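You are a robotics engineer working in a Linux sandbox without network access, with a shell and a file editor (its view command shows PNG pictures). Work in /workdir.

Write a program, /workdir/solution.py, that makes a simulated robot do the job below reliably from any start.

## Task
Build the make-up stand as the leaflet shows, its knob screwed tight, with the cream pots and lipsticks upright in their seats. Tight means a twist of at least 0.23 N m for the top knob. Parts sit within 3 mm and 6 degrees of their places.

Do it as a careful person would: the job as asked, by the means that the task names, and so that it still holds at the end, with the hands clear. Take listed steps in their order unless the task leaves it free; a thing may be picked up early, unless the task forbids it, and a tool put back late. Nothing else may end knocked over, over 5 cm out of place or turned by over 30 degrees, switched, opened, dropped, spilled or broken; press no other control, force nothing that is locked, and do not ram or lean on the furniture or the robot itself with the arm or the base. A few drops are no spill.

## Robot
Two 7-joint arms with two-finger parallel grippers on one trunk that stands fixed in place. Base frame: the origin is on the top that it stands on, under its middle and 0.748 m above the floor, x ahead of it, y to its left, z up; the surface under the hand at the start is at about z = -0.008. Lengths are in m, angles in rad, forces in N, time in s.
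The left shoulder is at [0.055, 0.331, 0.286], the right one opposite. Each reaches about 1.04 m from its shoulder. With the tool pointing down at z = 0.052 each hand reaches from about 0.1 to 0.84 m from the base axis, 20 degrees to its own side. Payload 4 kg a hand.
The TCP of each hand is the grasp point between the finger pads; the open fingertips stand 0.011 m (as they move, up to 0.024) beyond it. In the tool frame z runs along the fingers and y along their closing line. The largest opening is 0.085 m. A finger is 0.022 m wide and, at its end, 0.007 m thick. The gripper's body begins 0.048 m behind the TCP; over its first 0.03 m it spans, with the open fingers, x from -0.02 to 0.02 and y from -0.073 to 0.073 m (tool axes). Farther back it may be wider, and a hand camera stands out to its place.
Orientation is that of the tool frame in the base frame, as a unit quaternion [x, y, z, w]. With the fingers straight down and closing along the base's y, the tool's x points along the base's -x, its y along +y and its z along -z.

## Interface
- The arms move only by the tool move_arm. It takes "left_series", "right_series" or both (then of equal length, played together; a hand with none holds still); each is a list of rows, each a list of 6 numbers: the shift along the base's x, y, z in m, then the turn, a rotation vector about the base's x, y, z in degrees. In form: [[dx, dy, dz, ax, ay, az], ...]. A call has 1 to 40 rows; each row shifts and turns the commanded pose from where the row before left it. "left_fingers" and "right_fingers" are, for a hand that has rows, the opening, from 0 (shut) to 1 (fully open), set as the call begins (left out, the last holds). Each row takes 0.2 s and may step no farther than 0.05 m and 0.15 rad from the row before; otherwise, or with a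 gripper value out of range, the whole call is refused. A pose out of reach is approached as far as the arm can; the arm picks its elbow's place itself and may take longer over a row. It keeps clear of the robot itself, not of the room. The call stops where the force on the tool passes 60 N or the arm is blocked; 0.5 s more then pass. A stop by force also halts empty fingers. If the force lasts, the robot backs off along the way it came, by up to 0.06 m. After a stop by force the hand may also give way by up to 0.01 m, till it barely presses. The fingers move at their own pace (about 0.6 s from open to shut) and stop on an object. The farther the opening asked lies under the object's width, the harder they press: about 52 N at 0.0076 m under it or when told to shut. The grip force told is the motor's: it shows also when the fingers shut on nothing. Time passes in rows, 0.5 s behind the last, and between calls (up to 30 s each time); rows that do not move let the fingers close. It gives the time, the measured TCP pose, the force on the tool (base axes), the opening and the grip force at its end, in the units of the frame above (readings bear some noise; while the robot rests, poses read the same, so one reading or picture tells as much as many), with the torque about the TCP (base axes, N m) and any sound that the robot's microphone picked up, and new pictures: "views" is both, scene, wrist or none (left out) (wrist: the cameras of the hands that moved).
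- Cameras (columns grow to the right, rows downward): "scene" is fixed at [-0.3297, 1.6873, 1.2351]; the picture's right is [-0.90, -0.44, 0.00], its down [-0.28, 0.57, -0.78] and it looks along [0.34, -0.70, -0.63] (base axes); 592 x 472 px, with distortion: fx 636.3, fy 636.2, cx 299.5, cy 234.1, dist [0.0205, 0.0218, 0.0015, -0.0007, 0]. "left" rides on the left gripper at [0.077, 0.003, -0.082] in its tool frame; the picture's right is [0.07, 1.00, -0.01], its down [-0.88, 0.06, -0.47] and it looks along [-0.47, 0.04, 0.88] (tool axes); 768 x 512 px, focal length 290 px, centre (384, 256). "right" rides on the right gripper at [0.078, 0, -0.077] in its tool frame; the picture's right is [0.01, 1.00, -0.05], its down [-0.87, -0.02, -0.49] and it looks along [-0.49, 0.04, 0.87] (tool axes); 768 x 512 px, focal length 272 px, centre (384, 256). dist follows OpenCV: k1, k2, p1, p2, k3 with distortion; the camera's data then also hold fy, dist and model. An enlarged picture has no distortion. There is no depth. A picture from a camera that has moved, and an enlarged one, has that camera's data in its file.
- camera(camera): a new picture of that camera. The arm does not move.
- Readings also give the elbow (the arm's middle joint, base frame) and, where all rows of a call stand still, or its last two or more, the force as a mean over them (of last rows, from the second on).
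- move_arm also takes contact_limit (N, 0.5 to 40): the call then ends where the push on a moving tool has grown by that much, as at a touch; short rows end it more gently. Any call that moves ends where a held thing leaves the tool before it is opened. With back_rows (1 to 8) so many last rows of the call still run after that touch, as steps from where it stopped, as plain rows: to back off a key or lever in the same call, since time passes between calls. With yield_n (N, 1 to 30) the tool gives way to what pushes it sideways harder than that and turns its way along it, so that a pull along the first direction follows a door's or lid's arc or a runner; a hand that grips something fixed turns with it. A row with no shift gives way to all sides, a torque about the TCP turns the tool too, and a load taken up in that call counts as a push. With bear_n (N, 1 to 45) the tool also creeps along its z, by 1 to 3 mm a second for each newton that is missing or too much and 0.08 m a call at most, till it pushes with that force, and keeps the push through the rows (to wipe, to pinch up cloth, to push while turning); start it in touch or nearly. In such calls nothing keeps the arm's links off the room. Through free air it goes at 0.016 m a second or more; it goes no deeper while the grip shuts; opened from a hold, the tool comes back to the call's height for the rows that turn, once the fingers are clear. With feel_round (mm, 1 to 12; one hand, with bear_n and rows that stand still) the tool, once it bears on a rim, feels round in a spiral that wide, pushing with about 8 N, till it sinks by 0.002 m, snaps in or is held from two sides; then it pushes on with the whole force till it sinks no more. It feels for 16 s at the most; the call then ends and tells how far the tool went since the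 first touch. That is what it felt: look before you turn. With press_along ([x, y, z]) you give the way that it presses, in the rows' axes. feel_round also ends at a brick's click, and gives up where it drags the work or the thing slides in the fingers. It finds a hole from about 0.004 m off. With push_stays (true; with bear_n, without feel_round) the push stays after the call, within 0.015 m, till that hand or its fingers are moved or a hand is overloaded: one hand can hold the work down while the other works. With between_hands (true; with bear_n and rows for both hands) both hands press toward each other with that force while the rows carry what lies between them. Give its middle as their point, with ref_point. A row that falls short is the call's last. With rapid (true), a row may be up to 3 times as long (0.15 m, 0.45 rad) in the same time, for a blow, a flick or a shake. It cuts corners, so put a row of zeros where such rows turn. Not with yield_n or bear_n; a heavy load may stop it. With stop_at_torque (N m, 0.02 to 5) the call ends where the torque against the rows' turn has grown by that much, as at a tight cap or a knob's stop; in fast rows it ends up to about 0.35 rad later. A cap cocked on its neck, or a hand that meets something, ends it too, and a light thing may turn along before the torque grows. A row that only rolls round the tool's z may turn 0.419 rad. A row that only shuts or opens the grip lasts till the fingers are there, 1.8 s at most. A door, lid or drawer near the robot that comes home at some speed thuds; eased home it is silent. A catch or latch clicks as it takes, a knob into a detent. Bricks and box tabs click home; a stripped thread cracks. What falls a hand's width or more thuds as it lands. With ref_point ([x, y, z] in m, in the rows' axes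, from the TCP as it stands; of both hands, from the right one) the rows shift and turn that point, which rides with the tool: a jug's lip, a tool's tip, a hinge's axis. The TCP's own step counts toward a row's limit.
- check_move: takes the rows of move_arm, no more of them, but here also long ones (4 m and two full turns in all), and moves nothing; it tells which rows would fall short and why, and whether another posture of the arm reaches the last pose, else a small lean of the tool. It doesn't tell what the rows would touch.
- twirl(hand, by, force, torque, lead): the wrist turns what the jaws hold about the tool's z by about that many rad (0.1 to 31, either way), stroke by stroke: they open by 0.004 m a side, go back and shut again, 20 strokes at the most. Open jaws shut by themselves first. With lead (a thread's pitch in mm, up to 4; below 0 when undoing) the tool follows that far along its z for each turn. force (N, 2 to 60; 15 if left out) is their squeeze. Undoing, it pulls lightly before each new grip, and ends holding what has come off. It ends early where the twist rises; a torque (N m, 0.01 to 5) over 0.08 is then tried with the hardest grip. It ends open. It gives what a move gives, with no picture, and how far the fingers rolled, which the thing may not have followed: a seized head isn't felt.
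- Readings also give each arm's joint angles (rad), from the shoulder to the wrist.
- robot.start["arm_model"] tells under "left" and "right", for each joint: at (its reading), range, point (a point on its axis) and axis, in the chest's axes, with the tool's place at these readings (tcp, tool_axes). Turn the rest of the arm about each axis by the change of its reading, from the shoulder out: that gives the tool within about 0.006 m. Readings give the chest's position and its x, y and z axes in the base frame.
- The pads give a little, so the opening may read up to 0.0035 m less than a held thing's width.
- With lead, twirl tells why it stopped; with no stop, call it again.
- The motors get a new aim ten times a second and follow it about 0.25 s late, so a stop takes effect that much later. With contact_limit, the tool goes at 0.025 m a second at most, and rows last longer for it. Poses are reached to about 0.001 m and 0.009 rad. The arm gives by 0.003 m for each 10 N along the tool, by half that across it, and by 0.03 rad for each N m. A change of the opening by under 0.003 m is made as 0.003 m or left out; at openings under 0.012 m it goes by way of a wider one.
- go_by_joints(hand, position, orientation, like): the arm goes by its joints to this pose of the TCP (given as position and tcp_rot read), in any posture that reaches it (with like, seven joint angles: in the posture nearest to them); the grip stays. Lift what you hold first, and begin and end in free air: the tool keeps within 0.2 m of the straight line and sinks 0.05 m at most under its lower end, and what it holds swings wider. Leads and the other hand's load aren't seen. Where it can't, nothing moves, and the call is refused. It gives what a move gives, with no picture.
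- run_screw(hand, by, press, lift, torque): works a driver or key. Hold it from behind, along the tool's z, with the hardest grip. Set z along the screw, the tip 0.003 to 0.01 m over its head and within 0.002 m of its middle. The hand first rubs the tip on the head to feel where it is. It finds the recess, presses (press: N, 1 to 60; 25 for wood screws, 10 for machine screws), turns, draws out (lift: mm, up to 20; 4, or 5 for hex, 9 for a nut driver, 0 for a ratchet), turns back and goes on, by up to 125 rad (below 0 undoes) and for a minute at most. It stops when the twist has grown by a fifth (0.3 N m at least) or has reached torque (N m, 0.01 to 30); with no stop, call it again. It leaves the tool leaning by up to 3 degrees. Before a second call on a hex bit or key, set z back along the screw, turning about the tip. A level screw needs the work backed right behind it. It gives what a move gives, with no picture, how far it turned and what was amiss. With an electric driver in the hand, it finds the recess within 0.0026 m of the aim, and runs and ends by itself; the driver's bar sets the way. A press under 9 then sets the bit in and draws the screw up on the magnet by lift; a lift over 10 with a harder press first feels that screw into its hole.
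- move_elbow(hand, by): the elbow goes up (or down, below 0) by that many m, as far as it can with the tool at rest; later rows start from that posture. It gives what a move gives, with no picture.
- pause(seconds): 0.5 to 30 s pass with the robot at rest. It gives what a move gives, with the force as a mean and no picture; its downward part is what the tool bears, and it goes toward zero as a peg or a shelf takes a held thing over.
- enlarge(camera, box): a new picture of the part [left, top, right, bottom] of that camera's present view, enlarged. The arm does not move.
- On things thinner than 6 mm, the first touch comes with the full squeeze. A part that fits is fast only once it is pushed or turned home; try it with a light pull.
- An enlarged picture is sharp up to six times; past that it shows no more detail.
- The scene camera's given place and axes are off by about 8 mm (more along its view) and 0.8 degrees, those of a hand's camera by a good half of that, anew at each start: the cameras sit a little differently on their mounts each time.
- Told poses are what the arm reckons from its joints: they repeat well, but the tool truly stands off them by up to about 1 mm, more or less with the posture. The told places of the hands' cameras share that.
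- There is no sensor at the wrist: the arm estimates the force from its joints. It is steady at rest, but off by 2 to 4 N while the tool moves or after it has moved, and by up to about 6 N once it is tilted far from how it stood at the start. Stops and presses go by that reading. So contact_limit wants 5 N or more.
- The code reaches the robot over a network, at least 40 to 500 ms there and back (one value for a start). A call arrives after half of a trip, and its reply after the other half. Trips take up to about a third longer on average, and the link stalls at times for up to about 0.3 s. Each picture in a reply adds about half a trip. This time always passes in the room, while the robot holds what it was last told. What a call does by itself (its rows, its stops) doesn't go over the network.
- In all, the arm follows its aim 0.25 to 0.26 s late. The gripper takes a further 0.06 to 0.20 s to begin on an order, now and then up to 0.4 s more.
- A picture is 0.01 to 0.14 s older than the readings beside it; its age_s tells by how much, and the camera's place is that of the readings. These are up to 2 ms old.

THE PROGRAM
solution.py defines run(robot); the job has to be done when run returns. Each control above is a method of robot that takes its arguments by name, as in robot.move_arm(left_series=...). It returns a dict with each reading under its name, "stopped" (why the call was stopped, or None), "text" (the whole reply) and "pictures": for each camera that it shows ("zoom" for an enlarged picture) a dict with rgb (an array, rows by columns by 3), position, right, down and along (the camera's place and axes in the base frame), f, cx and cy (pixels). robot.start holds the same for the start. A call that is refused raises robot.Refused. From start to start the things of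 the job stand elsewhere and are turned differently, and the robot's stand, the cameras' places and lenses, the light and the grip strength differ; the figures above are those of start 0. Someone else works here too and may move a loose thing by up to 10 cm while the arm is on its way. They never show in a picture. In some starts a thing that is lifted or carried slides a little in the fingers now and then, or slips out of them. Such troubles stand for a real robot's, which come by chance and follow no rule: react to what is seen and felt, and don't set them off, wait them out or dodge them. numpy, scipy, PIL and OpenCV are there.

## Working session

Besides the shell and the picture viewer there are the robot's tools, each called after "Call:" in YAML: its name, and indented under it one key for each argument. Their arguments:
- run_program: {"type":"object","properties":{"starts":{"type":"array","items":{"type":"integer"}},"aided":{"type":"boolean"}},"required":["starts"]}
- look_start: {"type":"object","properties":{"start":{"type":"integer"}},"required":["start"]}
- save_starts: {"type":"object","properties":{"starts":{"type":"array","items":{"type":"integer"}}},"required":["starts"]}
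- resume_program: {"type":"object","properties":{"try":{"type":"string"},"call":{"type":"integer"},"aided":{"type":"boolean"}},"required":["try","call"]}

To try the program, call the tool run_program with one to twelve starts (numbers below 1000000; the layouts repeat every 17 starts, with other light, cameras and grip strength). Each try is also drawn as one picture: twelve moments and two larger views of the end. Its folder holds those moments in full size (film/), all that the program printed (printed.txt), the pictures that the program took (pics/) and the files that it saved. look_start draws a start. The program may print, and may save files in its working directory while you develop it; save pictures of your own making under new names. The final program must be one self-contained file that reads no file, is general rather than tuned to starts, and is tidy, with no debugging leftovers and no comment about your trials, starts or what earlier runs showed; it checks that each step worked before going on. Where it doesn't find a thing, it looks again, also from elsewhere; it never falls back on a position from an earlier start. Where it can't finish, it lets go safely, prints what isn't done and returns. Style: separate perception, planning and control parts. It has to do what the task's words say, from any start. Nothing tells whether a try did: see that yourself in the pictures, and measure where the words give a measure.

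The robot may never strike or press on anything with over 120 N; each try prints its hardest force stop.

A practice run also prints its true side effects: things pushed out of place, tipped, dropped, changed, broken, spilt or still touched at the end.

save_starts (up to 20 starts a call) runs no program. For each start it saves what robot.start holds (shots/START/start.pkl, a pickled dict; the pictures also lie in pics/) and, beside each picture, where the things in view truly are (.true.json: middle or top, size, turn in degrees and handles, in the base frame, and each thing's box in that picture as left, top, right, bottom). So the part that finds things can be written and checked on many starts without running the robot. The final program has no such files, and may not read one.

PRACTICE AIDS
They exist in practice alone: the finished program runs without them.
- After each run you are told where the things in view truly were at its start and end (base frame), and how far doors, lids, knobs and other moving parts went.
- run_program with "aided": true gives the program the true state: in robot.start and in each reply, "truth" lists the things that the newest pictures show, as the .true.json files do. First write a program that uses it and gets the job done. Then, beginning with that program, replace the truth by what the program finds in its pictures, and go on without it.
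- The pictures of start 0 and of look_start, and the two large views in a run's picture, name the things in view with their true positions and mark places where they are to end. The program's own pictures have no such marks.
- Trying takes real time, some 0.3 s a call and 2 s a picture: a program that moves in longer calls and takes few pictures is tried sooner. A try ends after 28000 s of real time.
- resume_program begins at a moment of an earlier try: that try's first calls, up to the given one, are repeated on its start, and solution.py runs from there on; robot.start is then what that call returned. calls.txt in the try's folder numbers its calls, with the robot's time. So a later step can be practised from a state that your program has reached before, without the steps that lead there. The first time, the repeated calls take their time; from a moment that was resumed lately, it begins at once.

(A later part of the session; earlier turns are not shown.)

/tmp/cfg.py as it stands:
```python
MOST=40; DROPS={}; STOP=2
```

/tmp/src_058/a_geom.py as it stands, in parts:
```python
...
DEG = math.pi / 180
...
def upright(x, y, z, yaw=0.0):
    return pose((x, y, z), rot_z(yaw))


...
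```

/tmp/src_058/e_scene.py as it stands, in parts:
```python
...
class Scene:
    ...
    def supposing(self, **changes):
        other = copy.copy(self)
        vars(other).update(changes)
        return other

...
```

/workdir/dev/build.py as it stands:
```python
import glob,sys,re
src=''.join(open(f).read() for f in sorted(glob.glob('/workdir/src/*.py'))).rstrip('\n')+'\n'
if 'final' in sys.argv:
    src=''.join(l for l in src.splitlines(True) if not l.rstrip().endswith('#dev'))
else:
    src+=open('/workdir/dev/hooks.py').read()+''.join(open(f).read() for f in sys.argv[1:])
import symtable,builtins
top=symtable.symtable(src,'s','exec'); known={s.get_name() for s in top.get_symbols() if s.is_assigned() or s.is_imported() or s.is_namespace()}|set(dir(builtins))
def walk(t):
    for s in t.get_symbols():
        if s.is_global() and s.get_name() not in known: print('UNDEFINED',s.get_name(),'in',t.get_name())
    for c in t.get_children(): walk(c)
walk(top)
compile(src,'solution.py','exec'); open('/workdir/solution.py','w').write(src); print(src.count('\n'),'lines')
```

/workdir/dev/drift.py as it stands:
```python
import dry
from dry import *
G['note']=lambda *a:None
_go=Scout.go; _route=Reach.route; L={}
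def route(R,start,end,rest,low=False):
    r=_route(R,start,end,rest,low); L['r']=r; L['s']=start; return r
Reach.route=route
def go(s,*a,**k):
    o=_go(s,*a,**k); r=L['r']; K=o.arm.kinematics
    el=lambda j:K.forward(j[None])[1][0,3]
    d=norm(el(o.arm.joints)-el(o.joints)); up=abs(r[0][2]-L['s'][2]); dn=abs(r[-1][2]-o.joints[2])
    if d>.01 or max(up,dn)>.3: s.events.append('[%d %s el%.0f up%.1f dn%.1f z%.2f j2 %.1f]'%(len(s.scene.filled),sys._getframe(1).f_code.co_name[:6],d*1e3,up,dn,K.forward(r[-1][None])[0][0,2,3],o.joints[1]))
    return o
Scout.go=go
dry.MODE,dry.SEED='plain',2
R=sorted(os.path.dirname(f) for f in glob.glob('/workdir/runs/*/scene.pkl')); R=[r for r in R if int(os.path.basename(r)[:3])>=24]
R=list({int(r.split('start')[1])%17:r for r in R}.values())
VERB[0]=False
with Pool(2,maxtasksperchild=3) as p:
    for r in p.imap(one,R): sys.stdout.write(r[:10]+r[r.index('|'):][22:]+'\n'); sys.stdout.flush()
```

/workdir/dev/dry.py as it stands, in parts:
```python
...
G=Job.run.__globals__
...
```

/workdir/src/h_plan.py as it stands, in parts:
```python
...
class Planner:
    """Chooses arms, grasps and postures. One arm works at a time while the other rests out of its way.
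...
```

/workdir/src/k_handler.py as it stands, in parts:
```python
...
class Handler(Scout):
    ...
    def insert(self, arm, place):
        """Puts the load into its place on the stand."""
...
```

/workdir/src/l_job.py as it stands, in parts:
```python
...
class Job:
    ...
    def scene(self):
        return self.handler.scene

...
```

```bash
cd /workdir && cat src/l_job.py && cat dev/late.py && nproc
```

```text
# =====================================================================================
# The job
# =====================================================================================

class Job:
    """Works through the leaflet. What comes next follows from the scene, so any step can be tried again."""

    PATIENCE = 60  # how many steps may pass without the stand growing; one that fails counts three times
    MOST_DROPS = 30  # each of them makes a new situation, and so gives back some patience

    def __init__(self, robot):
        self.handler = Handler(robot)
        self.planner = self.handler.planner
        self.explored = self.sought = self.sited = self.tight = self.finished = False

    @property
    def scene(self):
        return self.handler.scene

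    def run(self):
        idle = grown = drops = 0
        while not self.finished and idle < self.PATIENCE and drops < self.MOST_DROPS:
            self.planner.variety = np.clip(0.15 * (idle - 8), 0, 3)
            try:
                self._advance()
                size = len(self.scene.filled) + self.tight
                idle, grown = (0, size) if size > grown else (idle + 1, grown)
            except Trouble as trouble:
                idle, self.sought = idle + 3, False
                print(f"Trying again: {trouble}.")
                note("TROUBLE", trouble); keep(None, self.handler)  #dev
                if isinstance(trouble, Dropped):
                    idle, drops = idle // 2, drops + 1
                    self.scene.lose([trouble.thing])
                    self.scene.stand_sure = False
        if not self.finished:
            self._give_up()

    def _advance(self):
        handler, scene = self.handler, self.scene
        for arm in handler.arms:
            handler.back_off(arm)
        if not self.explored:
            handler.explore()
            self.explored = True
        elif len(scene.filled) == 1 and not scene.stand_sure:
            scene.lose(scene.built())
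            scene.filled, self.sited = [], False
        elif scene.missing(handler.loads) and not self.sought:
            handler.search()
            self.sought = True
        elif scene.filled and not scene.stand_sure:
            handler.find_stand()
        elif handler.loads:
            self._put_away(next(arm for arm in handler.arms if arm.load))
        elif len(scene.filled) < 2 and self._prepare_site():
            return
        elif scene.knob_place in scene.filled and not self.tight:
            handler.tighten(scene.knob_place)
            self.tight, scene.stand_sure = True, False
        elif scene.open_places():
            self._fill(scene.open_places())
        else:
            for arm in handler.arms:
                handler.rest(arm)
            self.finished = True

    def _stock(self, kind):
        if not self.scene.stock(kind):
            raise Trouble(f"a {kind} is nowhere to be seen")
        return self.scene.stock(kind)

    def _begin_stand(self):
        """Takes the foot for the stand's first part, and sees from close by where it is and how its post is turned."""
        scene, foot = self.scene, self._stock("foot")[0]
        scene.lose([foot])
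        scene.stand = upright(*foot.pose[:2, 3], scene.room.level, yaw_of(foot.pose))
        scene.filled, scene.stand_sure = scene.places[:1], False
        self.handler.find_stand()

    def _choose_site(self):
        scene = self.scene
        if not scene.filled:
            with contextlib.suppress(NoRoute):
                self._begin_stand()
        foot, scene.filled = scene.built()[0], []
        scene.take_in(foot)
        scene.stand, self.sited = self.planner.site(scene, foot), True
        note("SITE", scene.stand[:3, 3], yaw_of(scene.stand) / DEG, "foot", foot.pose[:3, 3], yaw_of(foot.pose) / DEG)  #dev

    def _prepare_site(self):
        """Does the next thing that is needed for the foot to stand ready and clear, and tells whether there was one."""
        scene = self.scene
        if not self.sited:
            self._choose_site()
        clutter = [thing for thing in self.planner.in_the_way(scene, scene.stand) if thing in scene.loose]
        if clutter:
            self._set_aside(clutter)
        elif scene.filled and (move := self.planner.staging(scene, self.planner.shut_in(scene))):
            self._move(*move)
        elif not scene.filled:
            foot, site, self.sited = self._stock("foot")[0], scene.stand, False
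            if foot.pose is not site:
                self._move(self.planner.transfers(scene, [foot], [site], HOVER)[0][0], site)
            self._begin_stand()
            self.sited = gap(site, scene.stand)[0] < 0.01
        else:
            return False
        return True

    def _shove(self, thing):
        """Slides a thing that has tipped over into the open, and tells whether that could be done."""
        shove = thing.tipped and self.planner.shove(self.scene, thing)
        if shove:
            self.sought = False
            self.handler.shove(thing, *shove)
        return bool(shove)

    def _pick(self, transfer):
        """Picks a part up. If the fingers keep missing it, it has to lie elsewhere."""
        try:
            self.handler.pick(transfer)
        except Missed:
            if self.planner.variety:
                self._shove(transfer.thing)
            raise

    def _move(self, transfer, goal):
        if transfer is NO_TRANSFER:
            raise NoRoute("no hand can move the part")
        self._pick(transfer)
        self.handler.set_down(transfer.arm, goal)

    def _set_aside(self, things, places=()):
        """Moves one of the things to a free spot, from which it can be taken to one of the places."""
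        scene, planner = self.scene, self.planner
        move = planner.staging(scene, things, places)
        if not move and any(map(self._shove, things)):
            return
        move = move or planner.staging(scene, planner.hindrances(scene, things + [scene.part_at(place) for place in places]))
        if not move:
            self.handler.look_round(things)
            raise NoRoute(f"no hand has room to move the {things[0].kind}")
        self._move(*move)

    def _pass_on(self, first, offer, second):
        self._pick(first)
        self.handler.hand_over(offer, second)
        return second

    def _fill(self, places):
        scene, planner, kind, planned = self.scene, self.planner, places[0].kind, None
        if pairs := planner.pairings(scene, places):
            transfer, planned = pairs[0]
            self._pick(transfer)
        elif relay := planner.relay(scene, kind, places):
            transfer = self._pass_on(*relay)
        elif turning := planner.turning(scene, places):
            return self.handler.turn_stand(*turning)
        elif relay := planner.relay(scene, kind):
            return self._put_away(self._pass_on(*relay).arm)
        else:
            return self._set_aside(self._stock(kind), places)
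        for place in sorted(places, key=lambda place: place is not planned):
            with contextlib.suppress(NoRoute):
                return self.handler.insert(transfer.arm, place)
        raise NoRoute(f"there is no way to the place of the {kind}")

    def _put_away(self, arm):
        """Frees a hand of a part that could not be built in."""
        spots = self.planner.free_spots(self.scene, arm.load.shape.radius, arm.pose[:3, 3])
        for axes, spot in itertools.product([UPRIGHT, ON_SIDE] * (not arm.hold.plunge) + [ON_FACE], spots):
            for goal in resting_poses(arm.load.shape, axes, spot):
                with contextlib.suppress(NoRoute):
                    return self.handler.set_down(arm, goal)
        raise NoRoute(f"there is no room to put the {arm.load.kind} down")

    def _give_up(self):
        for arm in self.handler.arms:
            with contextlib.suppress(Trouble):
                self.handler.back_off(arm)
                if arm.load:
                    arm.feel(raised(arm.pose, self.scene.room.level - arm.held.corners[:, 2].min()))
                    self.handler.release(arm)
        for arm in self.handler.arms:
            with contextlib.suppress(Trouble):
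                self.handler.rest(arm)
        undone = Counter(place.kind for place in self.scene.places if place not in self.scene.filled)
        print("Not done:", ", ".join([f"{count} x {kind}" for kind, count in undone.items()] + ["tightening the knob"] * (not self.tight)))


def run(robot):
    Job(robot).run()
import dry
from dry import *
G['note']=lambda *a:None if not VERB[0] else sys.stdout.write(' '.join(map(str,a))+'\n')
_pick=Handler.pick; _begin=Job._begin_stand
def moved(s,o):
    for k in range(300):
        t=o.at(shifted(o.pose,heading(s.rng.uniform(0,7))*s.rng.uniform(.05,.1)))
        if free(s,t,o,.012): return t
def pick(s,tr):
    o=tr.thing; done=vars(s).setdefault('done',set())
    if 'divider' not in o.kind and o.kind!='foot' and o.kind not in done and s.rng.random()<.5 and (t:=moved(s,o)):
        done.add(o.kind); s.scene.lose([o]); s.lying.append(t); raise Trouble('m:'+o.kind[:5])
    _pick(s,tr)
Handler.pick=pick
def begin(J):
    s=J.handler; s.n=getattr(s,'n',0)+1; o=s.scene.stock('foot')[0]
    if s.n==2 and dry.SEED%2 and (t:=moved(s,o)): o.pose=t.pose; s.events.append('m:foot%s'%t.pose[:2,3].round(2))
    _begin(J)
Job._begin_stand=begin
def go(a):
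    dry.MODE,dry.SEED='plain',a[1]; return '%d '%a[1]+one(a[0])
R=sorted(os.path.dirname(f) for f in glob.glob('/workdir/runs/*/scene.pkl')); R=[r for r in R if int(os.path.basename(r)[:3])>=24]
R=list({int(r.split('start')[1])%17:r for r in R}.values())
if ':' in sys.argv[1]: VERB[0]=True; sys.stdout.write(go(('/workdir/runs/'+sys.argv[1].replace(':','_start'),int(sys.argv[2])))+'\n'); sys.exit()
VERB[0]=False
with Pool(2,maxtasksperchild=3) as p:
    for r in p.imap(go,[(r,k) for k in map(int,sys.argv[1:]) for r in R]): sys.stdout.write(r+'\n'); sys.stdout.flush()
2
```

```bash
cd /workdir && cat src/i_arm.py | sed -n 1,218p
```

```text
# =====================================================================================
# Control: one arm with its gripper and camera
# =====================================================================================

class Trouble(Exception):
    """A step did not go as planned."""


class NoRoute(Trouble):
    """No way is free for an arm."""


class Refusal(Trouble):
    """The robot has refused a call."""


class Missed(Trouble):
    """The fingers have not got hold of a part."""


class Dropped(Trouble):
    """A part has fallen, somewhere below where it was thought to be."""

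    def __init__(self, thing, how):
        super().__init__(f"the {thing.kind} {how}")
        self.thing = thing


class Arm:
    """load is the thing that the hand holds, with its pose in the tool's frame, and hold is the way it is held."""

    FREE_BOX = (166, 0, 602, 290)  # the part of the picture beyond the fingers

    def __init__(self, robot, name):
        start = robot.start
        self.robot, self.name = robot, name
        self.kinematics = Kinematics(start["arm_model"][name], pose(start["chest position"], np.array(start["chest axes"]).T))
        self.load = self.hold = self.palette = self.way_out = None
        self._read(start)
        self.rest = self.joints
        self.first_view = View(start["pictures"][name])
        self.mount, self.correction = inverse(self.pose) @ self.first_view.told, pose()

    def _read(self, reply):
        def reading(name):
            return reply[f"{self.name}_{name}"]

        self.pose = pose(reading("position"), Rotation.from_quat(reading("tcp_rot")).as_matrix())
        self.joints = self.kinematics.follow([reading("joint angles")], self.pose[None], 2)[0][0]
        self.width, self.squeeze, self.twist = reading("width"), reading("gripper_force"), reading("moment")[2]
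        self.stopped = reply["stopped"]
        trace(self, reply)  #dev
        if self.load and self._has_lost_load():
            lost, self.load = self.held, None
            raise Dropped(lost, "slipped out of the fingers")

    def _has_lost_load(self):
        """A gentle grip hardly shows in the readings, so the camera has the last word on that."""
        if self.width < max(self.hold.width - 4 * MM, MM):
            return True
        return self.squeeze < 0.25 and presence(self.held, self.look(self.held.corners, of_load=True), []) < 0.5

    @property
    def held(self):
        return self.load.at(self.pose @ self.load.pose)

    @property
    def hand(self):
        return Thing("hand", hand_shape(self.width, MM), self.pose)

    def balls(self):
        """The hand as it is now, with its load."""
        return np.vstack([hand_balls(self.width)] + ([thing_balls(self.load)] if self.load else []))

    def _order(self, control, **arguments):
        try:
            reply = control(**arguments)
        except self.robot.Refused as refusal:
            raise Refusal(f"the {self.name} arm refused to move: {refusal}") from None
        self._read(reply)

    def _rows(self, rows, opening=None, **limits):
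        if opening is not None:
            limits[f"{self.name}_fingers"] = float(np.clip(opening / FULL_WIDTH, 0, 1))
        rows = np.array(rows) / np.repeat([1, DEG], 3)
        self._order(self.robot.move_arm, **{f"{self.name}_series": rows.tolist()}, **limits)

    def _rows_through(self, targets, step):
        rows = []
        for start, end in zip([self.pose, *targets], targets):
            count = max(math.ceil((gap(start, end) / [step, 0.12]).max()), 1)
            rows += [difference(end, start) / count] * count
        return rows

    def _check_arrival(self, target):
        if self.stopped or (gap(self.pose, target) > [0.006, 0.04]).any():
            raise Trouble(f"the {self.name} arm did not get where it was sent: {self.stopped or 'out of reach'}")

    def move(self, *targets, opening=None):
        """Moves the tool in straight lines through the poses. It goes on if the load has only slid in the fingers."""
        self._rows(self._rows_through(targets, 0.025 if self.load else 0.04), opening)
        if "left the tool" in (self.stopped or ""):
            self._rows(self._rows_through(targets[-1:], 0.025))
        self._check_arrival(targets[-1])

    def rise_to(self, height, opening=None):
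        """Goes straight up to a height, as far as the arm can."""
        self._rows(self._rows_through([raised(self.pose, max(height - self.pose[2, 3], 0))], 0.04), opening)

    def feel(self, target, force=8):
        """Moves towards a pose till the tool meets that much force. Returns how far it stopped short."""
        self._rows(self._rows_through([target], 0.02), contact_limit=force)
        return gap(self.pose, target)[0]

    def swing(self, joints):
        """Turns all joints evenly to a posture. Where the robot will not, it goes by halves, and at last by rows."""
        legs = np.linspace(self.joints, joints, math.ceil((np.abs(joints - self.joints) / np.r_[[1.1] * 6, 3.3]).max() + 1e-9) + 1)
        for start, like in zip(legs, legs[1:]):
            way = self.kinematics.forward(np.linspace(start, like, 5)[1:])[0]
            try:
                self._order(self.robot.go_by_joints, hand=self.name, position=way[-1][:3, 3].tolist(), like=like.tolist(),
                            orientation=Rotation.from_matrix(way[-1][:3, :3]).as_quat().tolist())
            except Refusal:
                note("REFUSED", start, like, __import__("sys").exc_info()[1])  #dev
                if np.abs(like - start).max() > 0.4:
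                    self.swing((start + like) / 2)
                    self.swing(like)
                else:
                    self.move(*way)
            self._check_arrival(way[-1])

    def travel(self, route):
        """Goes up to the route and along it."""
        first = self.kinematics.forward(route[0][None])[0][0]
        if gap(first, self.pose)[0] > 0.01:
            self.move(first)
        for before, joints in zip(route, route[1:]):
            if joints is not before:
                self.swing(joints)

    def open_to(self, opening):
        self._rows([np.zeros(6)], opening)

    def grip(self, width, hardest=False):
        """Grips a sturdy thing firmly, and tells whether it has the expected width."""
        self.open_to(0.0 if hardest else width - 0.008)
        return self.squeeze > 5 and -min(3.5 * MM, width - MM) < self.width - width < 2.5 * MM

    def grip_gently(self, width):
        """Shuts a little farther each time till the fingers just bear on a fragile thing, and tells whether they do.

        The more the thing gives, the frailer and lighter it is, and the less of a squeeze has to do.
        """
        for under in np.arange(0.68, 2.3, 0.12) * MM:
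            if self.width < width + 2 * MM:
                self.open_to(width + 4 * MM)
            self.open_to(width - under)
            squeezes = [self.squeeze]
            while squeezes[0] > 0.3 and len(squeezes) < 4:
                self._order(self.robot.pause, seconds=0.5)
                squeezes.append(self.squeeze)
            if np.mean(squeezes) > np.interp(under / MM, (0.8, 1.6), (1.3, 0.5)):
                note("GENTLE", self.name, under / MM, squeezes)  #dev
                return True
        return False

    def roll(self, angle, step, sink=0.0, **limits):
        """Turns the upright tool clockwise, as seen from above, by step in each row."""
        count = max(math.ceil(abs(angle) / step - 1e-6), 1)
        self._rows([np.array([0, 0, -sink, 0, 0, -angle]) / count] * count, **limits)

    def ease_round(self, angle, lift):
        """Turns the upright tool anticlockwise, a little lifted, so smoothly that nothing slides on what it holds."""
        phase = np.linspace(0, math.pi, 41)
        way = np.outer(np.minimum(6 * np.sin(phase), 1), [0, 0, lift, 0, 0, 0]) - np.outer(np.cos(phase), [0, 0, 0, 0, 0, angle / 2])
        self._rows(np.diff(way, axis=0))

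    def room_to_roll(self):
        """How far the wrist can still turn the upright tool clockwise."""
        low, high = self.kinematics.limits[6]
        return self.joints[6] - low if self.kinematics.forward(self.joints[None])[2][0, 6, 2] > 0 else high - self.joints[6]

    def inch_round(self):
        """Turns on in small steps, and yields the twist after each."""
        for _ in range(min(16, int(self.room_to_roll() / 0.06) - 2)):
            self.roll(0.06, 0.03)
            yield self.twist

    def _view(self, picture, of_load=False):
        view = View(picture, self.correction, self.outlook(self.pose).screens[:1 if of_load else None])
        if self.palette:
            view.masks = self.palette.masks(view)
        return view

    def outlook(self, tool):
        """A view without a picture of its own, which tells what the camera would have before it at a tool pose."""
        view = copy.copy(self.first_view)
        view.camera = tool @ self.mount @ self.correction
        view.screens = [self.hand.at(tool)] + ([self.load.at(tool @ self.load.pose)] if self.load else [])
        return view

    def look(self, points, margin=0.012, of_load=False):
        """An enlarged view of the points and of a margin round them."""
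        outlook = self.outlook(self.pose)
        pixels, border = outlook.project(points), margin / outlook.pixel_size(points.mean(0))
        low = np.clip(pixels.min(0) - border, 0, outlook.size - 64)
        high = np.clip(pixels.max(0) + border, low + 64, outlook.size)
        reply = self.robot.enlarge(camera=self.name, box=np.r_[low, high].astype(int).tolist())
        return self._view(reply["pictures"]["zoom"], of_load)

    def wide_view(self):
        return self._view(self.robot.camera(camera=self.name)["pictures"][self.name])

    def overview(self):
        """The whole picture, and an enlarged one of what lies beyond the fingers."""
        return [self.wide_view(), self._view(self.robot.enlarge(camera=self.name, box=list(self.FREE_BOX))["pictures"]["zoom"])]
```

```bash
cd /workdir && cp -r src /tmp/src_060 && grep -n "def tighten" -A75 src/k_handler.py
```

```text
253:    def tighten(self, place):
254-        """Screws the knob down with one hand while the other holds the stand."""
255-        scene = self.scene
256-        plan = self.planner.screwing(scene) or self.planner.screwing(scene, range(24, 76, 3))
257-        if not plan:
258-            raise NoRoute("the hands have no room to screw the knob down")
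259-        holding, turning = plan
260-        arm, hold = turning.arm, holds(scene.part_at(place), scene.unit)[0]
261-        note("TIGHTEN", arm.name, holding.cost, turning.cost)  #dev
262-        self._straddle(holding)
263-        self._hover([turning], HOVER, hold.opening, make_way=False)
264-        axes, grip_height = turning.tool[:3, :3], hold.grasps[hold.costs.argmin()][2, 3]
265-        free_twists, twists = [], []
266-        knob = self._sight_knob(arm, place)
267-        arm.move(hold.withdrawn(pose(knob + UP * grip_height, axes), scene.part_at(place).at(pose(knob)), 0.005))
268-        for _ in range(16):
269-            arm.roll(arm.room_to_roll() - self.STROKE - 0.5, 0.4)
270-            if arm.feel(pose(knob + UP * grip_height, tool_axes(yaw_of(arm.pose)))) > 3 * MM or not arm.grip(hold.width, hardest=True):
271-                raise Trouble("the fingers did not get hold of the knob")
272-            free_twists.append(arm.twist)
273-            sink = min(self.STROKE / (2 * math.pi) * self.PITCH * scene.unit, max(knob[2] - scene.part_at(place).pose[2, 3], 0))
274-            arm.roll(self.STROKE, 0.12, sink, stop_at_torque=0.3)
275-            free_twists += [] if arm.stopped else [arm.twist]
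276-            tight = arm.stopped and self._gets_tight(arm, twists, np.median(free_twists))
277-            arm.open_to(hold.opening)
278-            if tight:
279-                arm.rise_to(arm.pose[2, 3] + HOVER)
280-                if self._sight_knob(arm, place)[2] > scene.part_at(place).pose[2, 3] + 3 * MM:
281-                    raise Trouble("the knob binds before it is down")
282-                return
283-            knob = knob - UP * sink
284-        raise Trouble("the knob does not get tight")
285-
286-    def _gets_tight(self, arm, twists, zero):
287-        """Inches the knob round till the mean of the latest twists shows beyond doubt that it is tight. Tells whether it did."""
288-        for twist in arm.inch_round():
289-            twists.append(twist - zero)
290-            if any(np.mean(twists[-count:]) > self.TIGHT + 2.5 * self.TWIST_NOISE / math.sqrt(count) for count in range(3, len(twists) + 1)):
291-                note("TIGHT", np.array(twists[-8:]))  #dev
292-                return True
293-        return False
294-
295-    def _sight_knob(self, arm, place):
296-        """Where the knob is on its thread."""
297-        scene, tier = self.scene, self.scene.anchors(place)[0]
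298-        if not scene.sight_stand(tier, place, arm.look(scene.telling_corners(tier)), range(-12, 7, 3)):
299-            raise Trouble("the small tier is not where it was")
300-        seated, others = scene.part_at(place), scene.built(but=place)
301-        view = arm.look(seated.corners, 0.02)
302-        start = slide([seated.at(raised(seated.pose, up)) for up in np.arange(0, place.proud + 2 * MM, MM)], view, others, 0.5 * MM)
303-        fit = Fit(start, [view], [0.0005, 0.0005, 0.002, 0.003, 0.003, 0.003], others, 2 * MM, spacing=fine_spacing(start))
304-        shot("knob", view, seated, fit, others)  #dev
305-        if not bears_out(fit, seated, view, others, 0.35):
306-            scene.filled.remove(place)
307-            raise Dropped(seated, "has come off")
308-        return fit.pose[:3, 3]
309-
310-    def back_off(self, arm):
311-        """Takes an arm out of whatever it was doing."""
312-        if arm.way_out is not None:
313-            way_out, arm.way_out = arm.way_out, None
314-            arm.open_to(STRADDLING_WIDTH)
315-            arm.move(way_out)
316-        elif not arm.load and arm.squeeze > 0.5:
317-            arm.open_to(arm.width + 0.01)
318-
319-
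```

```bash
cd /workdir && cat > dev/tmp_ed.py <<'E'
import sys; sys.path.insert(0,'/workdir/dev'); from ed import sub
sub('g_space', ('''        """The posture and those straight above it."""''','''        """The posture and those straight above it, as far as the elbow does not swing round on the way."""'''),
 ('''            if higher is None:
                break''','''            if higher is None or abs(higher[2] - joints[2]) > 0.8:
                break'''))
E
python dev/tmp_ed.py && echo "MOST=40" > /tmp/cfg.py && python dev/build.py /tmp/cfg.py dev/x_job.py && cd dev && (time python drift.py) 2>&1 | cut -c1-200 | tail -25; python late.py 045:84 3 | tail -1 | cut -c1-300; python late.py 056:52 3 | tail -1 | cut -c1-300
```

```text
3055 lines
060:64 L135 turn-90 [9 _hover el2 up0.0 dn0.5 z0.25 j2 0.5] [10 rest el0 up0.4 dn0.0 z0.46 j2 -0.1]
060:236 L10 down:pot
045:84 L16down:lipst turn-90 [17 _strad el19 up0.0 dn0.3 z0.48 j2 0.9]
060:85 L0 own:pot turn-180 turn90 [10 _hover el0 up0.4 dn0.0 z0.35 j2 0.1] [17 _strad el10 up0.0 dn0.7 z0.28 j2 0.8] [17 rest el0 up0.8 dn0.0 z0.50 j2 -0.1]
056:52 L1 2 down:sleev down:pot turn90 [8 _hover el6 up0.0 dn0.6 z0.26 j2 0.5] [9 _hover el0 up0.5 dn0.0 z0.23 j2 0.6]
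055:70 L2 turn90
060:71 L3 down:foot
059:55 L4 7
055:90 L5 down:pot turn90
056:92 L7 down:sleev down:lipst turn-90 [8 _hover el2 up0.0 dn0.6 z0.49 j2 0.6] turn90 [9 _hover el0 up0.4 dn0.0 z0.25 j2 0.4]
059:93 L8 down:lipst [1 _hover el1 up0.4 dn0.1 z0.34 j2 0.6] [4 _hover el10 up0.0 dn0.7 z0.24 j2 0.4] turn90 [5 _hover el0 up0.5 dn0.0 z0.25 j2 0.2] turn90 [9 _hover el1 up0.0 dn0.4 z0.46 j2 0.6] [9 _
055:77 L9 [17 _strad el10 up0.0 dn0.0 z0.24 j2 0.6]
040:61 L10[5 _hover el13 up0.0 dn0.5 z0.24 j2 0.6] [5 _hover el0 up0.6 dn0.0 z0.28 j2 1.0]
040:62 L113
059:63 L12 steep
059:65 L148
045:74 L6 0

real	3m24.295s
user	6m28.740s
sys	0m1.718s
3 045:84 L16 ok cpu 33 site [0.27 0.49] 89 | foot@[0.33 0.46] 88 !m:lipst. m:foot[0.27 0.49] !m:pot. turn-90*2 !m:sleev.
3 056:52 L1 FAIL cpu 63 site [0.3 0. ] 42 | foot@[ 0.32 -0.04] 82 down:sleev down:pot m:foot[ 0.41 -0.04] down:foot !m:pot. !m:sleev. !m:knob. steep !no screwing. steep !no screwing. steep !no screwing. steep !no screwing. steep !no screwing. steep !no screwing. steep !no screwing. steep !no screwin
```

```bash
cd /workdir && sed -n 60,240p src/h_plan.py
```

```text
def viewing_poses(mount, point, leans, ranges, yaws=range(0, 360, 30)):
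    """Tool poses that show a point in the part of the picture that the fingers leave free. Lean 0 looks straight down."""
    aside = 10 * DEG
    sight = np.array([-math.sin(aside), 0, math.cos(aside)])
    return np.array([pose(point, tool_axes(yaw * DEG, lean * DEG - aside)) @ pose(-mount[:3, 3] - distance * sight)
                     for yaw in yaws for lean in leans for distance in ranges])


def resting_poses(shape, axes, spot):
    """The poses in which a part may be put down on a spot with these axes, turned in any way."""
    span = 360 // (shape.symmetry or 8) if axes is UPRIGHT else 360
    return [upright(*spot, yaw * DEG) @ shape.resting(axes) for yaw in range(0, span, 45)]


Option = namedtuple("Option", "cost arm tool joints")
Transfer = namedtuple("Transfer", "cost arm thing hold grasp joints")
NO_TRANSFER = Transfer(np.inf, *[None] * 5)


def posture_option(arm, joints):
    return Option(0, arm, arm.kinematics.forward(joints[None])[0][0], joints)


def by_cost(choices):
    """Those of the choices that are possible, the cheapest first."""
    return sorted((choice for choice in choices if choice.cost < np.inf), key=lambda choice: choice.cost)


def hands_apart(*transfers):
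    """The gap between the open hands of two transfers when both are at the thing."""
    one, other = (hand_balls(transfer.hold.opening) for transfer in transfers)
    return (norm(apply(transfers[0].grasp, one[:, None, :3]) - apply(transfers[1].grasp, other[:, :3])) - one[:, 3:] - other[:, 3]).min()


def effort(joints, others):
    return 0.3 * np.abs(joints - others).max(-1)


class Planner:
    """Chooses arms, grasps and postures. One arm works at a time while the other rests out of its way.

    variety is how much chance adds to the costs, so that what has failed is not done again in just the same way.
    It also lets the fingers go into tighter places.
    """

    FOOT_MOVE = 2.8  # as how many moves it counts to carry the heavy foot

    def __init__(self, arms):
        self.arms, self.variety, self.chance = arms, 0.0, np.random.default_rng(0)
        self.trunk = MAST + [(arm.kinematics.shoulder * [1, 1, 0], arm.kinematics.shoulder, 0.062) for arm in arms]

    def space(self, scene, but=None):
        return Space(scene.room, [thing for thing in scene.things() if thing is not but], self.trunk)

    def other(self, arm):
        return self.arms[arm is self.arms[0]]

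    def reach(self, arm, space, balls, other_joints=None):
        other = self.other(arm)
        rods = arm_rods(other.kinematics, other.rest if other_joints is None else other_joints)
        return Reach(arm.kinematics, space.with_rods(rods), balls)

    def start_cost(self, arm, joints):
        """What it takes to get an arm to these postures, and the other one out of its way."""
        other = self.other(arm)
        return effort(joints, arm.joints) + effort(other.joints, other.rest) + self.variety * self.chance.random(joints.shape[:-1])

    def options(self, arm, space, tools, balls, rise=0.0, least=MM):
        """An option for each tool pose, of endless cost if the arm cannot take it."""
        joints, costs = self.reach(arm, space, balls).postures(tools, rise, least)
        return [Option(cost, arm, *rest) for cost, *rest in zip(costs + self.start_cost(arm, joints), tools, joints)]

    def rests(self, arm, space):
        """Options for an arm to wait high up, drawn in and turned outward."""
        shoulder = arm.kinematics.shoulder
        sides = [(side * DEG, yaw * DEG) for side in range(-90, 91, 30) for yaw in (-90, 0, 90)]
        tools = np.array([pose(shoulder + heading(side) * 0.28 + UP * 0.17, tool_axes(side + yaw)) for side, yaw in sides])
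        joints, costs = self.reach(arm, space, hand_balls(0.06), self.other(arm).joints).postures(tools, least=0.025)
        costs += [abs(side - math.copysign(1, shoulder[1])) + 0.1 * abs(yaw) + min(self.variety, 1) * self.chance.random() for side, yaw in sides]
        return by_cost(Option(cost, arm, *rest) for cost, *rest in zip(costs, tools, joints))

    def looks(self, space, point, leans, ranges, arms):
        """Options to look at a point with an empty hand."""
        return by_cost(option for arm in arms for option in self.options(
            arm, space, viewing_poses(arm.mount, point, leans, ranges), hand_balls(LOOKING_WIDTH), least=0.025))

    def side_looks(self, scene, holder):
        """Options for the other hand to look at a load along the line in which the fingers close on it."""
        arm, held = self.other(holder), holder.held
        space = self.space(scene).with_rods(arm_rods(holder.kinematics, holder.joints))
        screens, options = scene.near(held) + [holder.hand], []
        for option in self.looks(space, held.middle, (35, 50, 65), (0.25, 0.35, 0.45), [arm]):
            view = arm.outlook(option.tool)
            worth = abs(unit(held.middle - view.eye) @ holder.pose[:3, 1]) * in_sight(held.corners, view, screens).mean()
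            options.append(option._replace(cost=option.cost + 6 * crowding(worth, 0.15, 0.9)))
        return by_cost(options)

    def overviews(self, scene, interest, visited, radius, inset):
        """The options to look down on each new spot that is within radius of one of interest, and by inset within the table."""
        spots = np.mgrid[-0.2:0.9:0.05, -1:1.05:0.05].reshape(2, -1).T
        apart, away = (np.min([np.full(len(spots), np.inf)] + [norm(spots - point[:2]) for point in points], axis=0)
                       for points in (visited, interest))
        costs = away + sum(0.3 * norm(spots - point) for point in visited[-1:])
        space, inside = self.space(scene), np.array([cv2.pointPolygonTest(scene.room.border, tuple(spot), True) for spot in spots])
        for index in sorted(np.flatnonzero((apart > 0.13) & (away < radius) & (inside > inset)), key=costs.__getitem__):
            arms = [arm for arm in self.arms if norm(spots[index] - arm.kinematics.shoulder[:2]) < 0.75]
            yield self.looks(space, np.r_[spots[index], scene.room.level], [0], [0.53, 0.44], [arm for arm in arms if not arm.load] or arms)

    def grips(self, arm, space, hold, frame, symmetry, rise):
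        """Postures and costs for gripping a part at a pose, indexed by the hold's lean and by the part's like turns."""
        tools = frame @ like_turns(symmetry) @ hold.grasps[:, None]
        least = MM * (1 - min(2 * self.variety, 2.5))
        joints, costs = self.reach(arm, space, hand_balls(hold.opening)).postures(tools.reshape(-1, 4, 4), rise, least)
        slope = 2 * crowding(1 - np.abs(tools[..., 2, 1]), 0.1, 0.85)
        leverage = crowding(hold.farthest - norm((frame[:3, 3] - arm.kinematics.shoulder)[:2]), 0, 0.15)
        return joints.reshape(*tools.shape[:2], 7), costs.reshape(tools.shape[:2]) + slope + leverage

    def transfers(self, scene, things, goals, rise):
        """For each of the things, the best transfer to each of the goals."""
        table, placings = [[NO_TRANSFER] * len(goals) for _ in things], {}
        for row, thing in zip(table, things):
            space, symmetry = self.space(scene, but=thing), thing.shape.symmetry
            for arm, hold in itertools.product(self.arms, holds(thing, scene.unit)):
                picks, pick_costs = self.grips(arm, space, hold, thing.pose, symmetry, HOVER)
                pick_costs = pick_costs + hold.costs[:, None] + self.start_cost(arm, picks)
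                for column, goal in enumerate(goals if pick_costs.min() < np.inf else []):
                    if hold.plunge and abs(goal[2, 1]) < 0.9:  # let go from its edges, it would topple
                        continue
                    key = arm, hold.grasps.tobytes(), column
                    if key not in placings:
                        placings[key] = self.grips(arm, space, hold, goal, symmetry, rise)
                    puts, put_costs = placings[key]
                    costs = pick_costs[:, :, None] + put_costs[:, None] + effort(picks[:, :, None], puts[:, None])
                    lean, turn, _ = np.unravel_index(costs.argmin(), costs.shape)
                    if costs.min() < row[column].cost:
                        grasp = like_turns(symmetry)[turn] @ hold.grasps[lean]
                        row[column] = Transfer(costs.min(), arm, thing, hold, grasp, picks[lean, turn])
        return table

    def pickings(self, scene, thing):
        """Transfers that only pick a thing up: the best for each arm and hold with which that can be done."""
        space, symmetry = self.space(scene, but=thing), thing.shape.symmetry
        for arm, hold in itertools.product(self.arms, holds(thing, scene.unit)):
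            picks, costs = self.grips(arm, space, hold, thing.pose, symmetry, HOVER)
            costs = costs + hold.costs[:, None] + self.start_cost(arm, picks)
            lean, turn = np.unravel_index(costs.argmin(), costs.shape)
            if costs.min() < np.inf:
                yield Transfer(costs.min(), arm, thing, hold, like_turns(symmetry)[turn] @ hold.grasps[lean], picks[lean, turn])

    def grippable(self, scene, thing):
        return any(self.pickings(scene, thing))

    def can_grip(self, scene, transfer):
        """Whether the grip of a transfer is possible with its thing where that is now."""
        tool, balls = transfer.thing.pose @ transfer.grasp, hand_balls(transfer.hold.opening)
        return bool(by_cost(self.options(transfer.arm, self.space(scene, but=transfer.thing), tool[None], balls, least=-3 * MM)))

    def pairings(self, scene, places):
        """Loose parts matched to places of one step, as (transfer, place), the cheapest first."""
        things = scene.stock(places[0].kind)
        goals = [scene.goal(place) for place in places]
        table = self.transfers(scene, things, goals, max(places[0].entry + 0.03, HOVER))
        costs = np.reshape([[min(transfer.cost, 99) for transfer in row] for row in table], (len(things), len(places)))
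        pairs = [(table[row][column], places[column]) for row, column in zip(*linear_sum_assignment(costs))]
        return sorted((pair for pair in pairs if pair[0].cost < np.inf), key=lambda pair: pair[0].cost)

    def free_spots(self, scene, radius, near):
        """Spots among the kit with bare table to a radius round them, the nearest to a point first."""
        level, space = scene.room.level, self.space(scene)
        spots = np.mgrid[0.16:0.66:0.03, -0.75:0.76:0.03, level:level + 1].reshape(3, -1).T
        ring = [0.6 * radius * heading(turn * 45 * DEG) for turn in range(8)]
        spots = spots[space.top_within(spots[:, None] + ring, 0.35 * radius + 0.03).max(1) < level + 0.004]
        away = norm(spots - scene.stand[:3, 3]) - radius
        spots = spots[(away > scene.shapes["large tier"].radius + 0.05) & (away < 0.4)]
        awkward = np.min([np.abs(norm((spots - arm.kinematics.shoulder)[:, :2]) - 0.45) for arm in self.arms], axis=0)
        cramped, chosen = space.top_within(spots, 0.08) > level + 0.1, []
        for spot in spots[np.argsort(norm((spots - near)[:, :2]) + 2 * np.maximum(awkward - 0.08, 0) + 0.3 * cramped)]:
            chosen += [spot] if all(norm(spot - other) > 0.08 for other in chosen) else []
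        return chosen[:12]
```

```bash
cd /workdir && cat dev/dry.py && cat dev/drift.py
```

```text
"""Dry run of the job's planning with ideal execution: python dry.py MODE SEED [run...]; MODE: plain|move|drop"""
from replay import *
import replay, t_mask, lib, traceback
from multiprocessing import Pool
G=Job.run.__globals__
G['keep']=lambda *a:None; G['as_shown']=lambda t,*a,**k:t
def _move(s,*T,opening=None):
    for t in T:
        st=s.pose; n=max(math.ceil((gap(st,t)/[.02,.12]).max()),1); d=difference(t,st)
        for k in range(1,n+1):
            p=pose(st[:3,3]+d[:3]*k/n,rot(d[3:]*k/n)@st[:3,:3]); j,ok=s.kinematics.follow([s.joints],p[None],4)
            if not ok[0] or s.kinematics.margins(j).min()<-.15: raise Trouble('out of reach')
            s.pose,s.joints=p,j[0]
def _swing(s,j): s.joints=j; s.pose=s.kinematics.forward(j[None])[0][0]
def _rise(s,h,o=None):
    with contextlib.suppress(Trouble): s.move(raised(s.pose,max(h-s.pose[2,3],0)))
def _open(s,w,**k): s.width=w; return True
Arm.move=_move; Arm.swing=_swing; Arm.rise_to=_rise; Arm.open_to=Arm.grip=Arm.grip_gently=_open
Arm.feel=lambda s,t,f=8:s.move(t) or 0; Arm.look=Arm.wide_view=lambda *a,**k:None
for n in 'check_below _refind _check_load _sight_stand explore'.split(): setattr(Handler,n,lambda *a,**k:None)
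Handler.look_round=lambda s,t:s._choose_rests()
Scene.sight_stand=lambda s,*a,**k:setattr(s,'stand_sure',True) or True
G['is_gone']=lambda *a:False
def _search(s):
    if s.scene.filled and not s.scene.stand_sure: s.find_stand()
    for t in s.lying: s.scene.take_in(t)
    s.lying=[]
Handler.search=_search
def _tighten(s,place):
    plan=s.planner.screwing(s.scene) or s.events.append('steep') or s.planner.screwing(s.scene,range(24,76,3))
    if not plan: raise NoRoute('no screwing')
    s._straddle(plan[0]); s._hover([plan[1]],HOVER,.04,make_way=False)
Handler.tighten=_tighten
_shove=Handler.shove
def shove(s,t,o,shift): _shove(s,t,o,shift); s.lying.append(t.at(shifted(t.pose,shift*.8))); s.events.append('shove')
Handler.shove=shove
for n,tag in (('set_down','down'),('hand_over','relay')):
    def wrap_(f,tag):
        def g(s,*a): s.events.append(tag+':'+s.loads[0].kind[:5].strip()); return f(s,*a)
        return g
    setattr(Handler,n,wrap_(getattr(Handler,n),tag))
_turn=Handler.turn_stand
Handler.turn_stand=lambda s,o,a:(s.events.append('turn%d'%round(a/DEG)),_turn(s,o,a))
Arm.ease_round=lambda s,a,st:s.swing(s.kinematics.rolled(s.joints,[a])[0]); Scene.sight_quarter_turn=lambda *a:None
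def free(s,t,but=None,m=.004):
    sc=s.scene; c=apply(t.pose,t.shape.core)
    return min(o.distance(c).min() for o in sc.things() if o is not but)>m+.003 and Space(sc.room,[o for o in sc.things() if o is not but]).top_within(np.vstack([c,t.corners]),m).max()<sc.room.level+.004 and norm(t.corners[:,:2]).min()>.1 and all(norm((t.corners-a.kinematics.shoulder)[:,:2]).min()>.07 for a in s.arms)
_insert=Handler.insert
def insert(s,arm,place):
    if place.kind in s.drops:
        s.drops.remove(place.kind); sc=s.scene; sh=arm.load.shape; a,b=arm.pose[:3,3],sc.goal(place)[:3,3]
        for k in range(500):
            c=(a+(b-a)*s.rng.random()**2)[:2]+s.rng.normal(0,.04,2)
            t=Thing(place.kind,sh,upright(*c,sc.room.level,s.rng.uniform(0,7))@sh.resting(ON_FACE if 'divider' in place.kind else ON_SIDE)@like_turns(2)[s.rng.integers(2)])
            if free(s,t): break
        s.lying.append(t); lost,arm.load=arm.held,None; raise Dropped(lost,'@%.2f,%.2f'%tuple(c))
    if place.kind=='large tier': s.scene.stand=s.scene.stand@upright(*s.rng.normal(0,.003,2),0,s.rng.uniform(-7,3)*DEG)
    return _insert(s,arm,place)
Handler.insert=insert
def one(run):
    s=load_scout(run); s.__class__=Handler; s.lying=[]; s.events=[]; sc=s.scene; s.rng=rng=np.random.default_rng([SEED,int(run.split('start')[1])]); s.drops=[]
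    for a in s.arms: a.swing(a.joints)
    for t in sc.loose:
        if 'divider' in t.kind and not t.tipped: t.pose=raised(t.pose,max(sc.room.level+4*MM-t.pose[2,3],0))
    tf=[t for f in glob.glob('/workdir/shots/%d/pics/*.true.json'%(int(run.split('start')[1])%17)) for t in json.load(open(f))['things'] if 'foot' in t['name']][0]
    for t in sc.stock('foot'): t.pose=upright(*t.pose[:3,3],(tf['yaw']+rng.normal(0,1))*DEG); s.events.append('foot@%s %.0f'%(t.pose[:2,3].round(2),tf['yaw']%90))
    if 'move' in MODE:
        for k in range(500):
            o=[t for t in sc.loose if 'divider' not in t.kind]; o=o[rng.integers(len(o))]; t=o.at(shifted(o.pose,heading(rng.uniform(0,7))*rng.uniform(.07,.1)))
            if free(s,t,o,.012): o.pose=t.pose; s.events.append('moved '+o.kind); break
    if 'drop' in MODE: s.drops=['long divider','short divider',rng.choice(['sleeve','knob','lipstick'])]
    J=Job.__new__(Job); J.handler,J.planner=s,s.planner; J.explored=J.sought=True; J.sited=J.tight=J.finished=False
    G['print']=lambda *a:(s.events.append(' '.join(map(str,a)).replace('Trying again: ','!').replace('the ','')),VERB[0] and sys.stdout.write(' '.join(map(str,a))+'\n')) if a and str(a[0]).startswith(('Trying','Not done')) else sys.stdout.write(' '.join(map(str,a))+'\n')
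    t0=time.process_time()
    try: J.run()
    except Exception: s.events.append(traceback.format_exc()[-400:])
    ev=[k+('*%d'%n if (n:=len(list(g)))>1 else '') for k,g in itertools.groupby(s.events)]
    return '%s L%d %s cpu %.0f site %s %.0f | %s'%(os.path.basename(run).replace('_start',':'),int(run.split('start')[1])%17,'ok' if J.finished else 'FAIL',time.process_time()-t0,sc.stand[:2,3].round(2),yaw_of(sc.stand)/DEG%90,' '.join(ev)[:420])
if __name__=='__main__':
    MODE,SEED=sys.argv[1],int(sys.argv[2]); A=sys.argv[3:]
    R=sorted(os.path.dirname(f) for f in glob.glob('/workdir/runs/*/scene.pkl')); R=[r for r in R if int(os.path.basename(r)[:3])>=24]
    R=list({r.split('start')[1]:r for r in R}.values())
    if A and A[0][0]=='L': R=[r for r in R if 'L%d'%(int(r.split('start')[1])%17) in A]
    elif A: R=['/workdir/runs/'+a.replace(':','_start') for a in A]
    VERB[0]=len(R)==1
    with Pool(2,maxtasksperchild=3) as p:
        for r in p.imap(one,R): sys.stdout.write(r+'\n'); sys.stdout.flush()
import dry
from dry import *
G['note']=lambda *a:None
_go=Scout.go; _route=Reach.route; L={}
def route(R,start,end,rest,low=False):
    r=_route(R,start,end,rest,low); L['r']=r; L['s']=start; return r
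Reach.route=route
def go(s,*a,**k):
    o=_go(s,*a,**k); r=L['r']; K=o.arm.kinematics
    el=lambda j:K.forward(j[None])[1][0,3]
    d=norm(el(o.arm.joints)-el(o.joints)); up=abs(r[0][2]-L['s'][2]); dn=abs(r[-1][2]-o.joints[2])
    if d>.01 or max(up,dn)>.3: s.events.append('[%d %s el%.0f up%.1f dn%.1f z%.2f j2 %.1f]'%(len(s.scene.filled),sys._getframe(1).f_code.co_name[:6],d*1e3,up,dn,K.forward(r[-1][None])[0][0,2,3],o.joints[1]))
    return o
Scout.go=go
dry.MODE,dry.SEED='plain',2
R=sorted(os.path.dirname(f) for f in glob.glob('/workdir/runs/*/scene.pkl')); R=[r for r in R if int(os.path.basename(r)[:3])>=24]
R=list({int(r.split('start')[1])%17:r for r in R}.values())
VERB[0]=False
with Pool(2,maxtasksperchild=3) as p:
    for r in p.imap(one,R): sys.stdout.write(r[:10]+r[r.index('|'):][22:]+'\n'); sys.stdout.flush()
```

```bash
cd /workdir && cat > dev/sites.py <<'E'
import dry
from dry import *
G['note']=lambda *a:None
dry.MODE,dry.SEED='plain',int(sys.argv[1])
R=sorted(os.path.dirname(f) for f in glob.glob('/workdir/runs/*/scene.pkl')); R=[r for r in R if int(os.path.basename(r)[:3])>=24]
R=list({int(r.split('start')[1])%17:r for r in R}.values())
VERB[0]=False
with Pool(2,maxtasksperchild=3) as p:
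    for r in p.imap(one,R): sys.stdout.write(r[:150]+'\n'); sys.stdout.flush()
E
cd dev && python sites.py 2 > /tmp/sites_before.txt; cd .. && cat > dev/tmp_ed.py <<'E'
import sys; sys.path.insert(0,'/workdir/dev'); from ed import sub
sub('h_plan', ('''    FOOT_MOVE = 2.8  # as how many moves it counts to carry the heavy foot
''','''    FOOT_MOVE = 2.8  # as how many moves it counts to carry the heavy foot
    USUAL_LEANS, ALL_LEANS = (40, 50, 60, 70), range(24, 76, 3)  # of a hand that straddles a divider
'''),
('''def screwing(self, scene, leans=(40, 50, 60, 70)):''','''def screwing(self, scene, leans=USUAL_LEANS):'''),
('''    @staticmethod
    def in_the_way(''','''    def screwable(self, scene):
        """Whether the knob can be screwed down, also if the stand should turn a little before that."""
        return self.screwing(scene) and all(self.screwing(scene.supposing(stand=scene.stand @ upright(0, 0, 0, turn * DEG)), self.ALL_LEANS)
                                            for turn in (-5, 5))

    @staticmethod
    def in_the_way('''),
('''(places[0].proud and not self.screwing(scene)):''','''(places[0].proud and not self.screwable(scene)):'''))
sub('k_handler', ('self.planner.screwing(scene, range(24, 76, 3))','self.planner.screwing(scene, Planner.ALL_LEANS)'))
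E
python dev/tmp_ed.py && python dev/build.py /tmp/cfg.py dev/x_job.py && cd dev && python sites.py 2 > /tmp/sites_after.txt; cat /tmp/sites_after.txt; diff <(sed 's/cpu [0-9]*//' /tmp/sites_before.txt) <(sed 's/cpu [0-9]*//' /tmp/sites_after.txt)
```

```text
3061 lines
060:64 L13 ok cpu 18 site [ 0.36 -0.03] 12 | foot@[ 0.36 -0.03] 15 turn-90
060:236 L15 ok cpu 18 site [ 0.3  -0.05] 81 | foot@[ 0.31 -0.06] 80 down:pot
045:84 L16 ok cpu 19 site [0.33 0.46] 88 | foot@[0.33 0.46] 88 down:lipst turn-90
060:85 L0 ok cpu 21 site [0.26 0.44] 85 | foot@[0.26 0.45] 0 down:pot turn-180 turn90
056:52 L1 ok cpu 20 site [ 0.33 -0.04] 77 | foot@[ 0.32 -0.04] 82 down:sleev down:pot turn90
055:70 L2 ok cpu 18 site [0.22 0.12] 66 | foot@[0.23 0.11] 70 turn90
060:71 L3 ok cpu 20 site [0.26 0.06] 39 | foot@[0.26 0.11] 74 down:foot
059:55 L4 ok cpu 15 site [ 0.31 -0.01] 14 | foot@[ 0.31 -0.01] 17
055:90 L5 ok cpu 18 site [0.37 0.16] 21 | foot@[0.37 0.16] 28 down:pot turn90
056:92 L7 ok cpu 30 site [0.43 0.1 ] 9 | foot@[0.43 0.1 ] 17 down:sleev down:lipst turn-90 turn90
059:93 L8 ok cpu 21 site [0.41 0.39] 29 | foot@[0.41 0.39] 29 down:lipst turn90*2
055:77 L9 ok cpu 15 site [0.33 0.12] 31 | foot@[0.33 0.12] 32
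040:61 L10 ok cpu 15 site [0.29 0.12] 13 | foot@[0.29 0.12] 15
040:62 L11 ok cpu 15 site [ 0.29 -0.03] 64 | foot@[ 0.29 -0.04] 63
059:63 L12 ok cpu 15 site [ 0.24 -0.01] 1 | foot@[ 0.24 -0.01] 9 steep
059:65 L14 ok cpu 13 site [ 0.25 -0.14] 73 | foot@[ 0.26 -0.14] 78
045:74 L6 ok cpu 13 site [ 0.31 -0.16] 23 | foot@[ 0.31 -0.16] 30
```

```bash
cd /workdir/dev && python late.py 056:52 3 | tail -1 | cut -c1-300
```

```text
3 056:52 L1 ok cpu 64 site [ 0.28 -0.06] 42 | foot@[ 0.32 -0.04] 82 down:sleev down:pot m:foot[ 0.41 -0.04] down:foot !m:pot. !m:sleev. !m:knob. !m:lipst.
```

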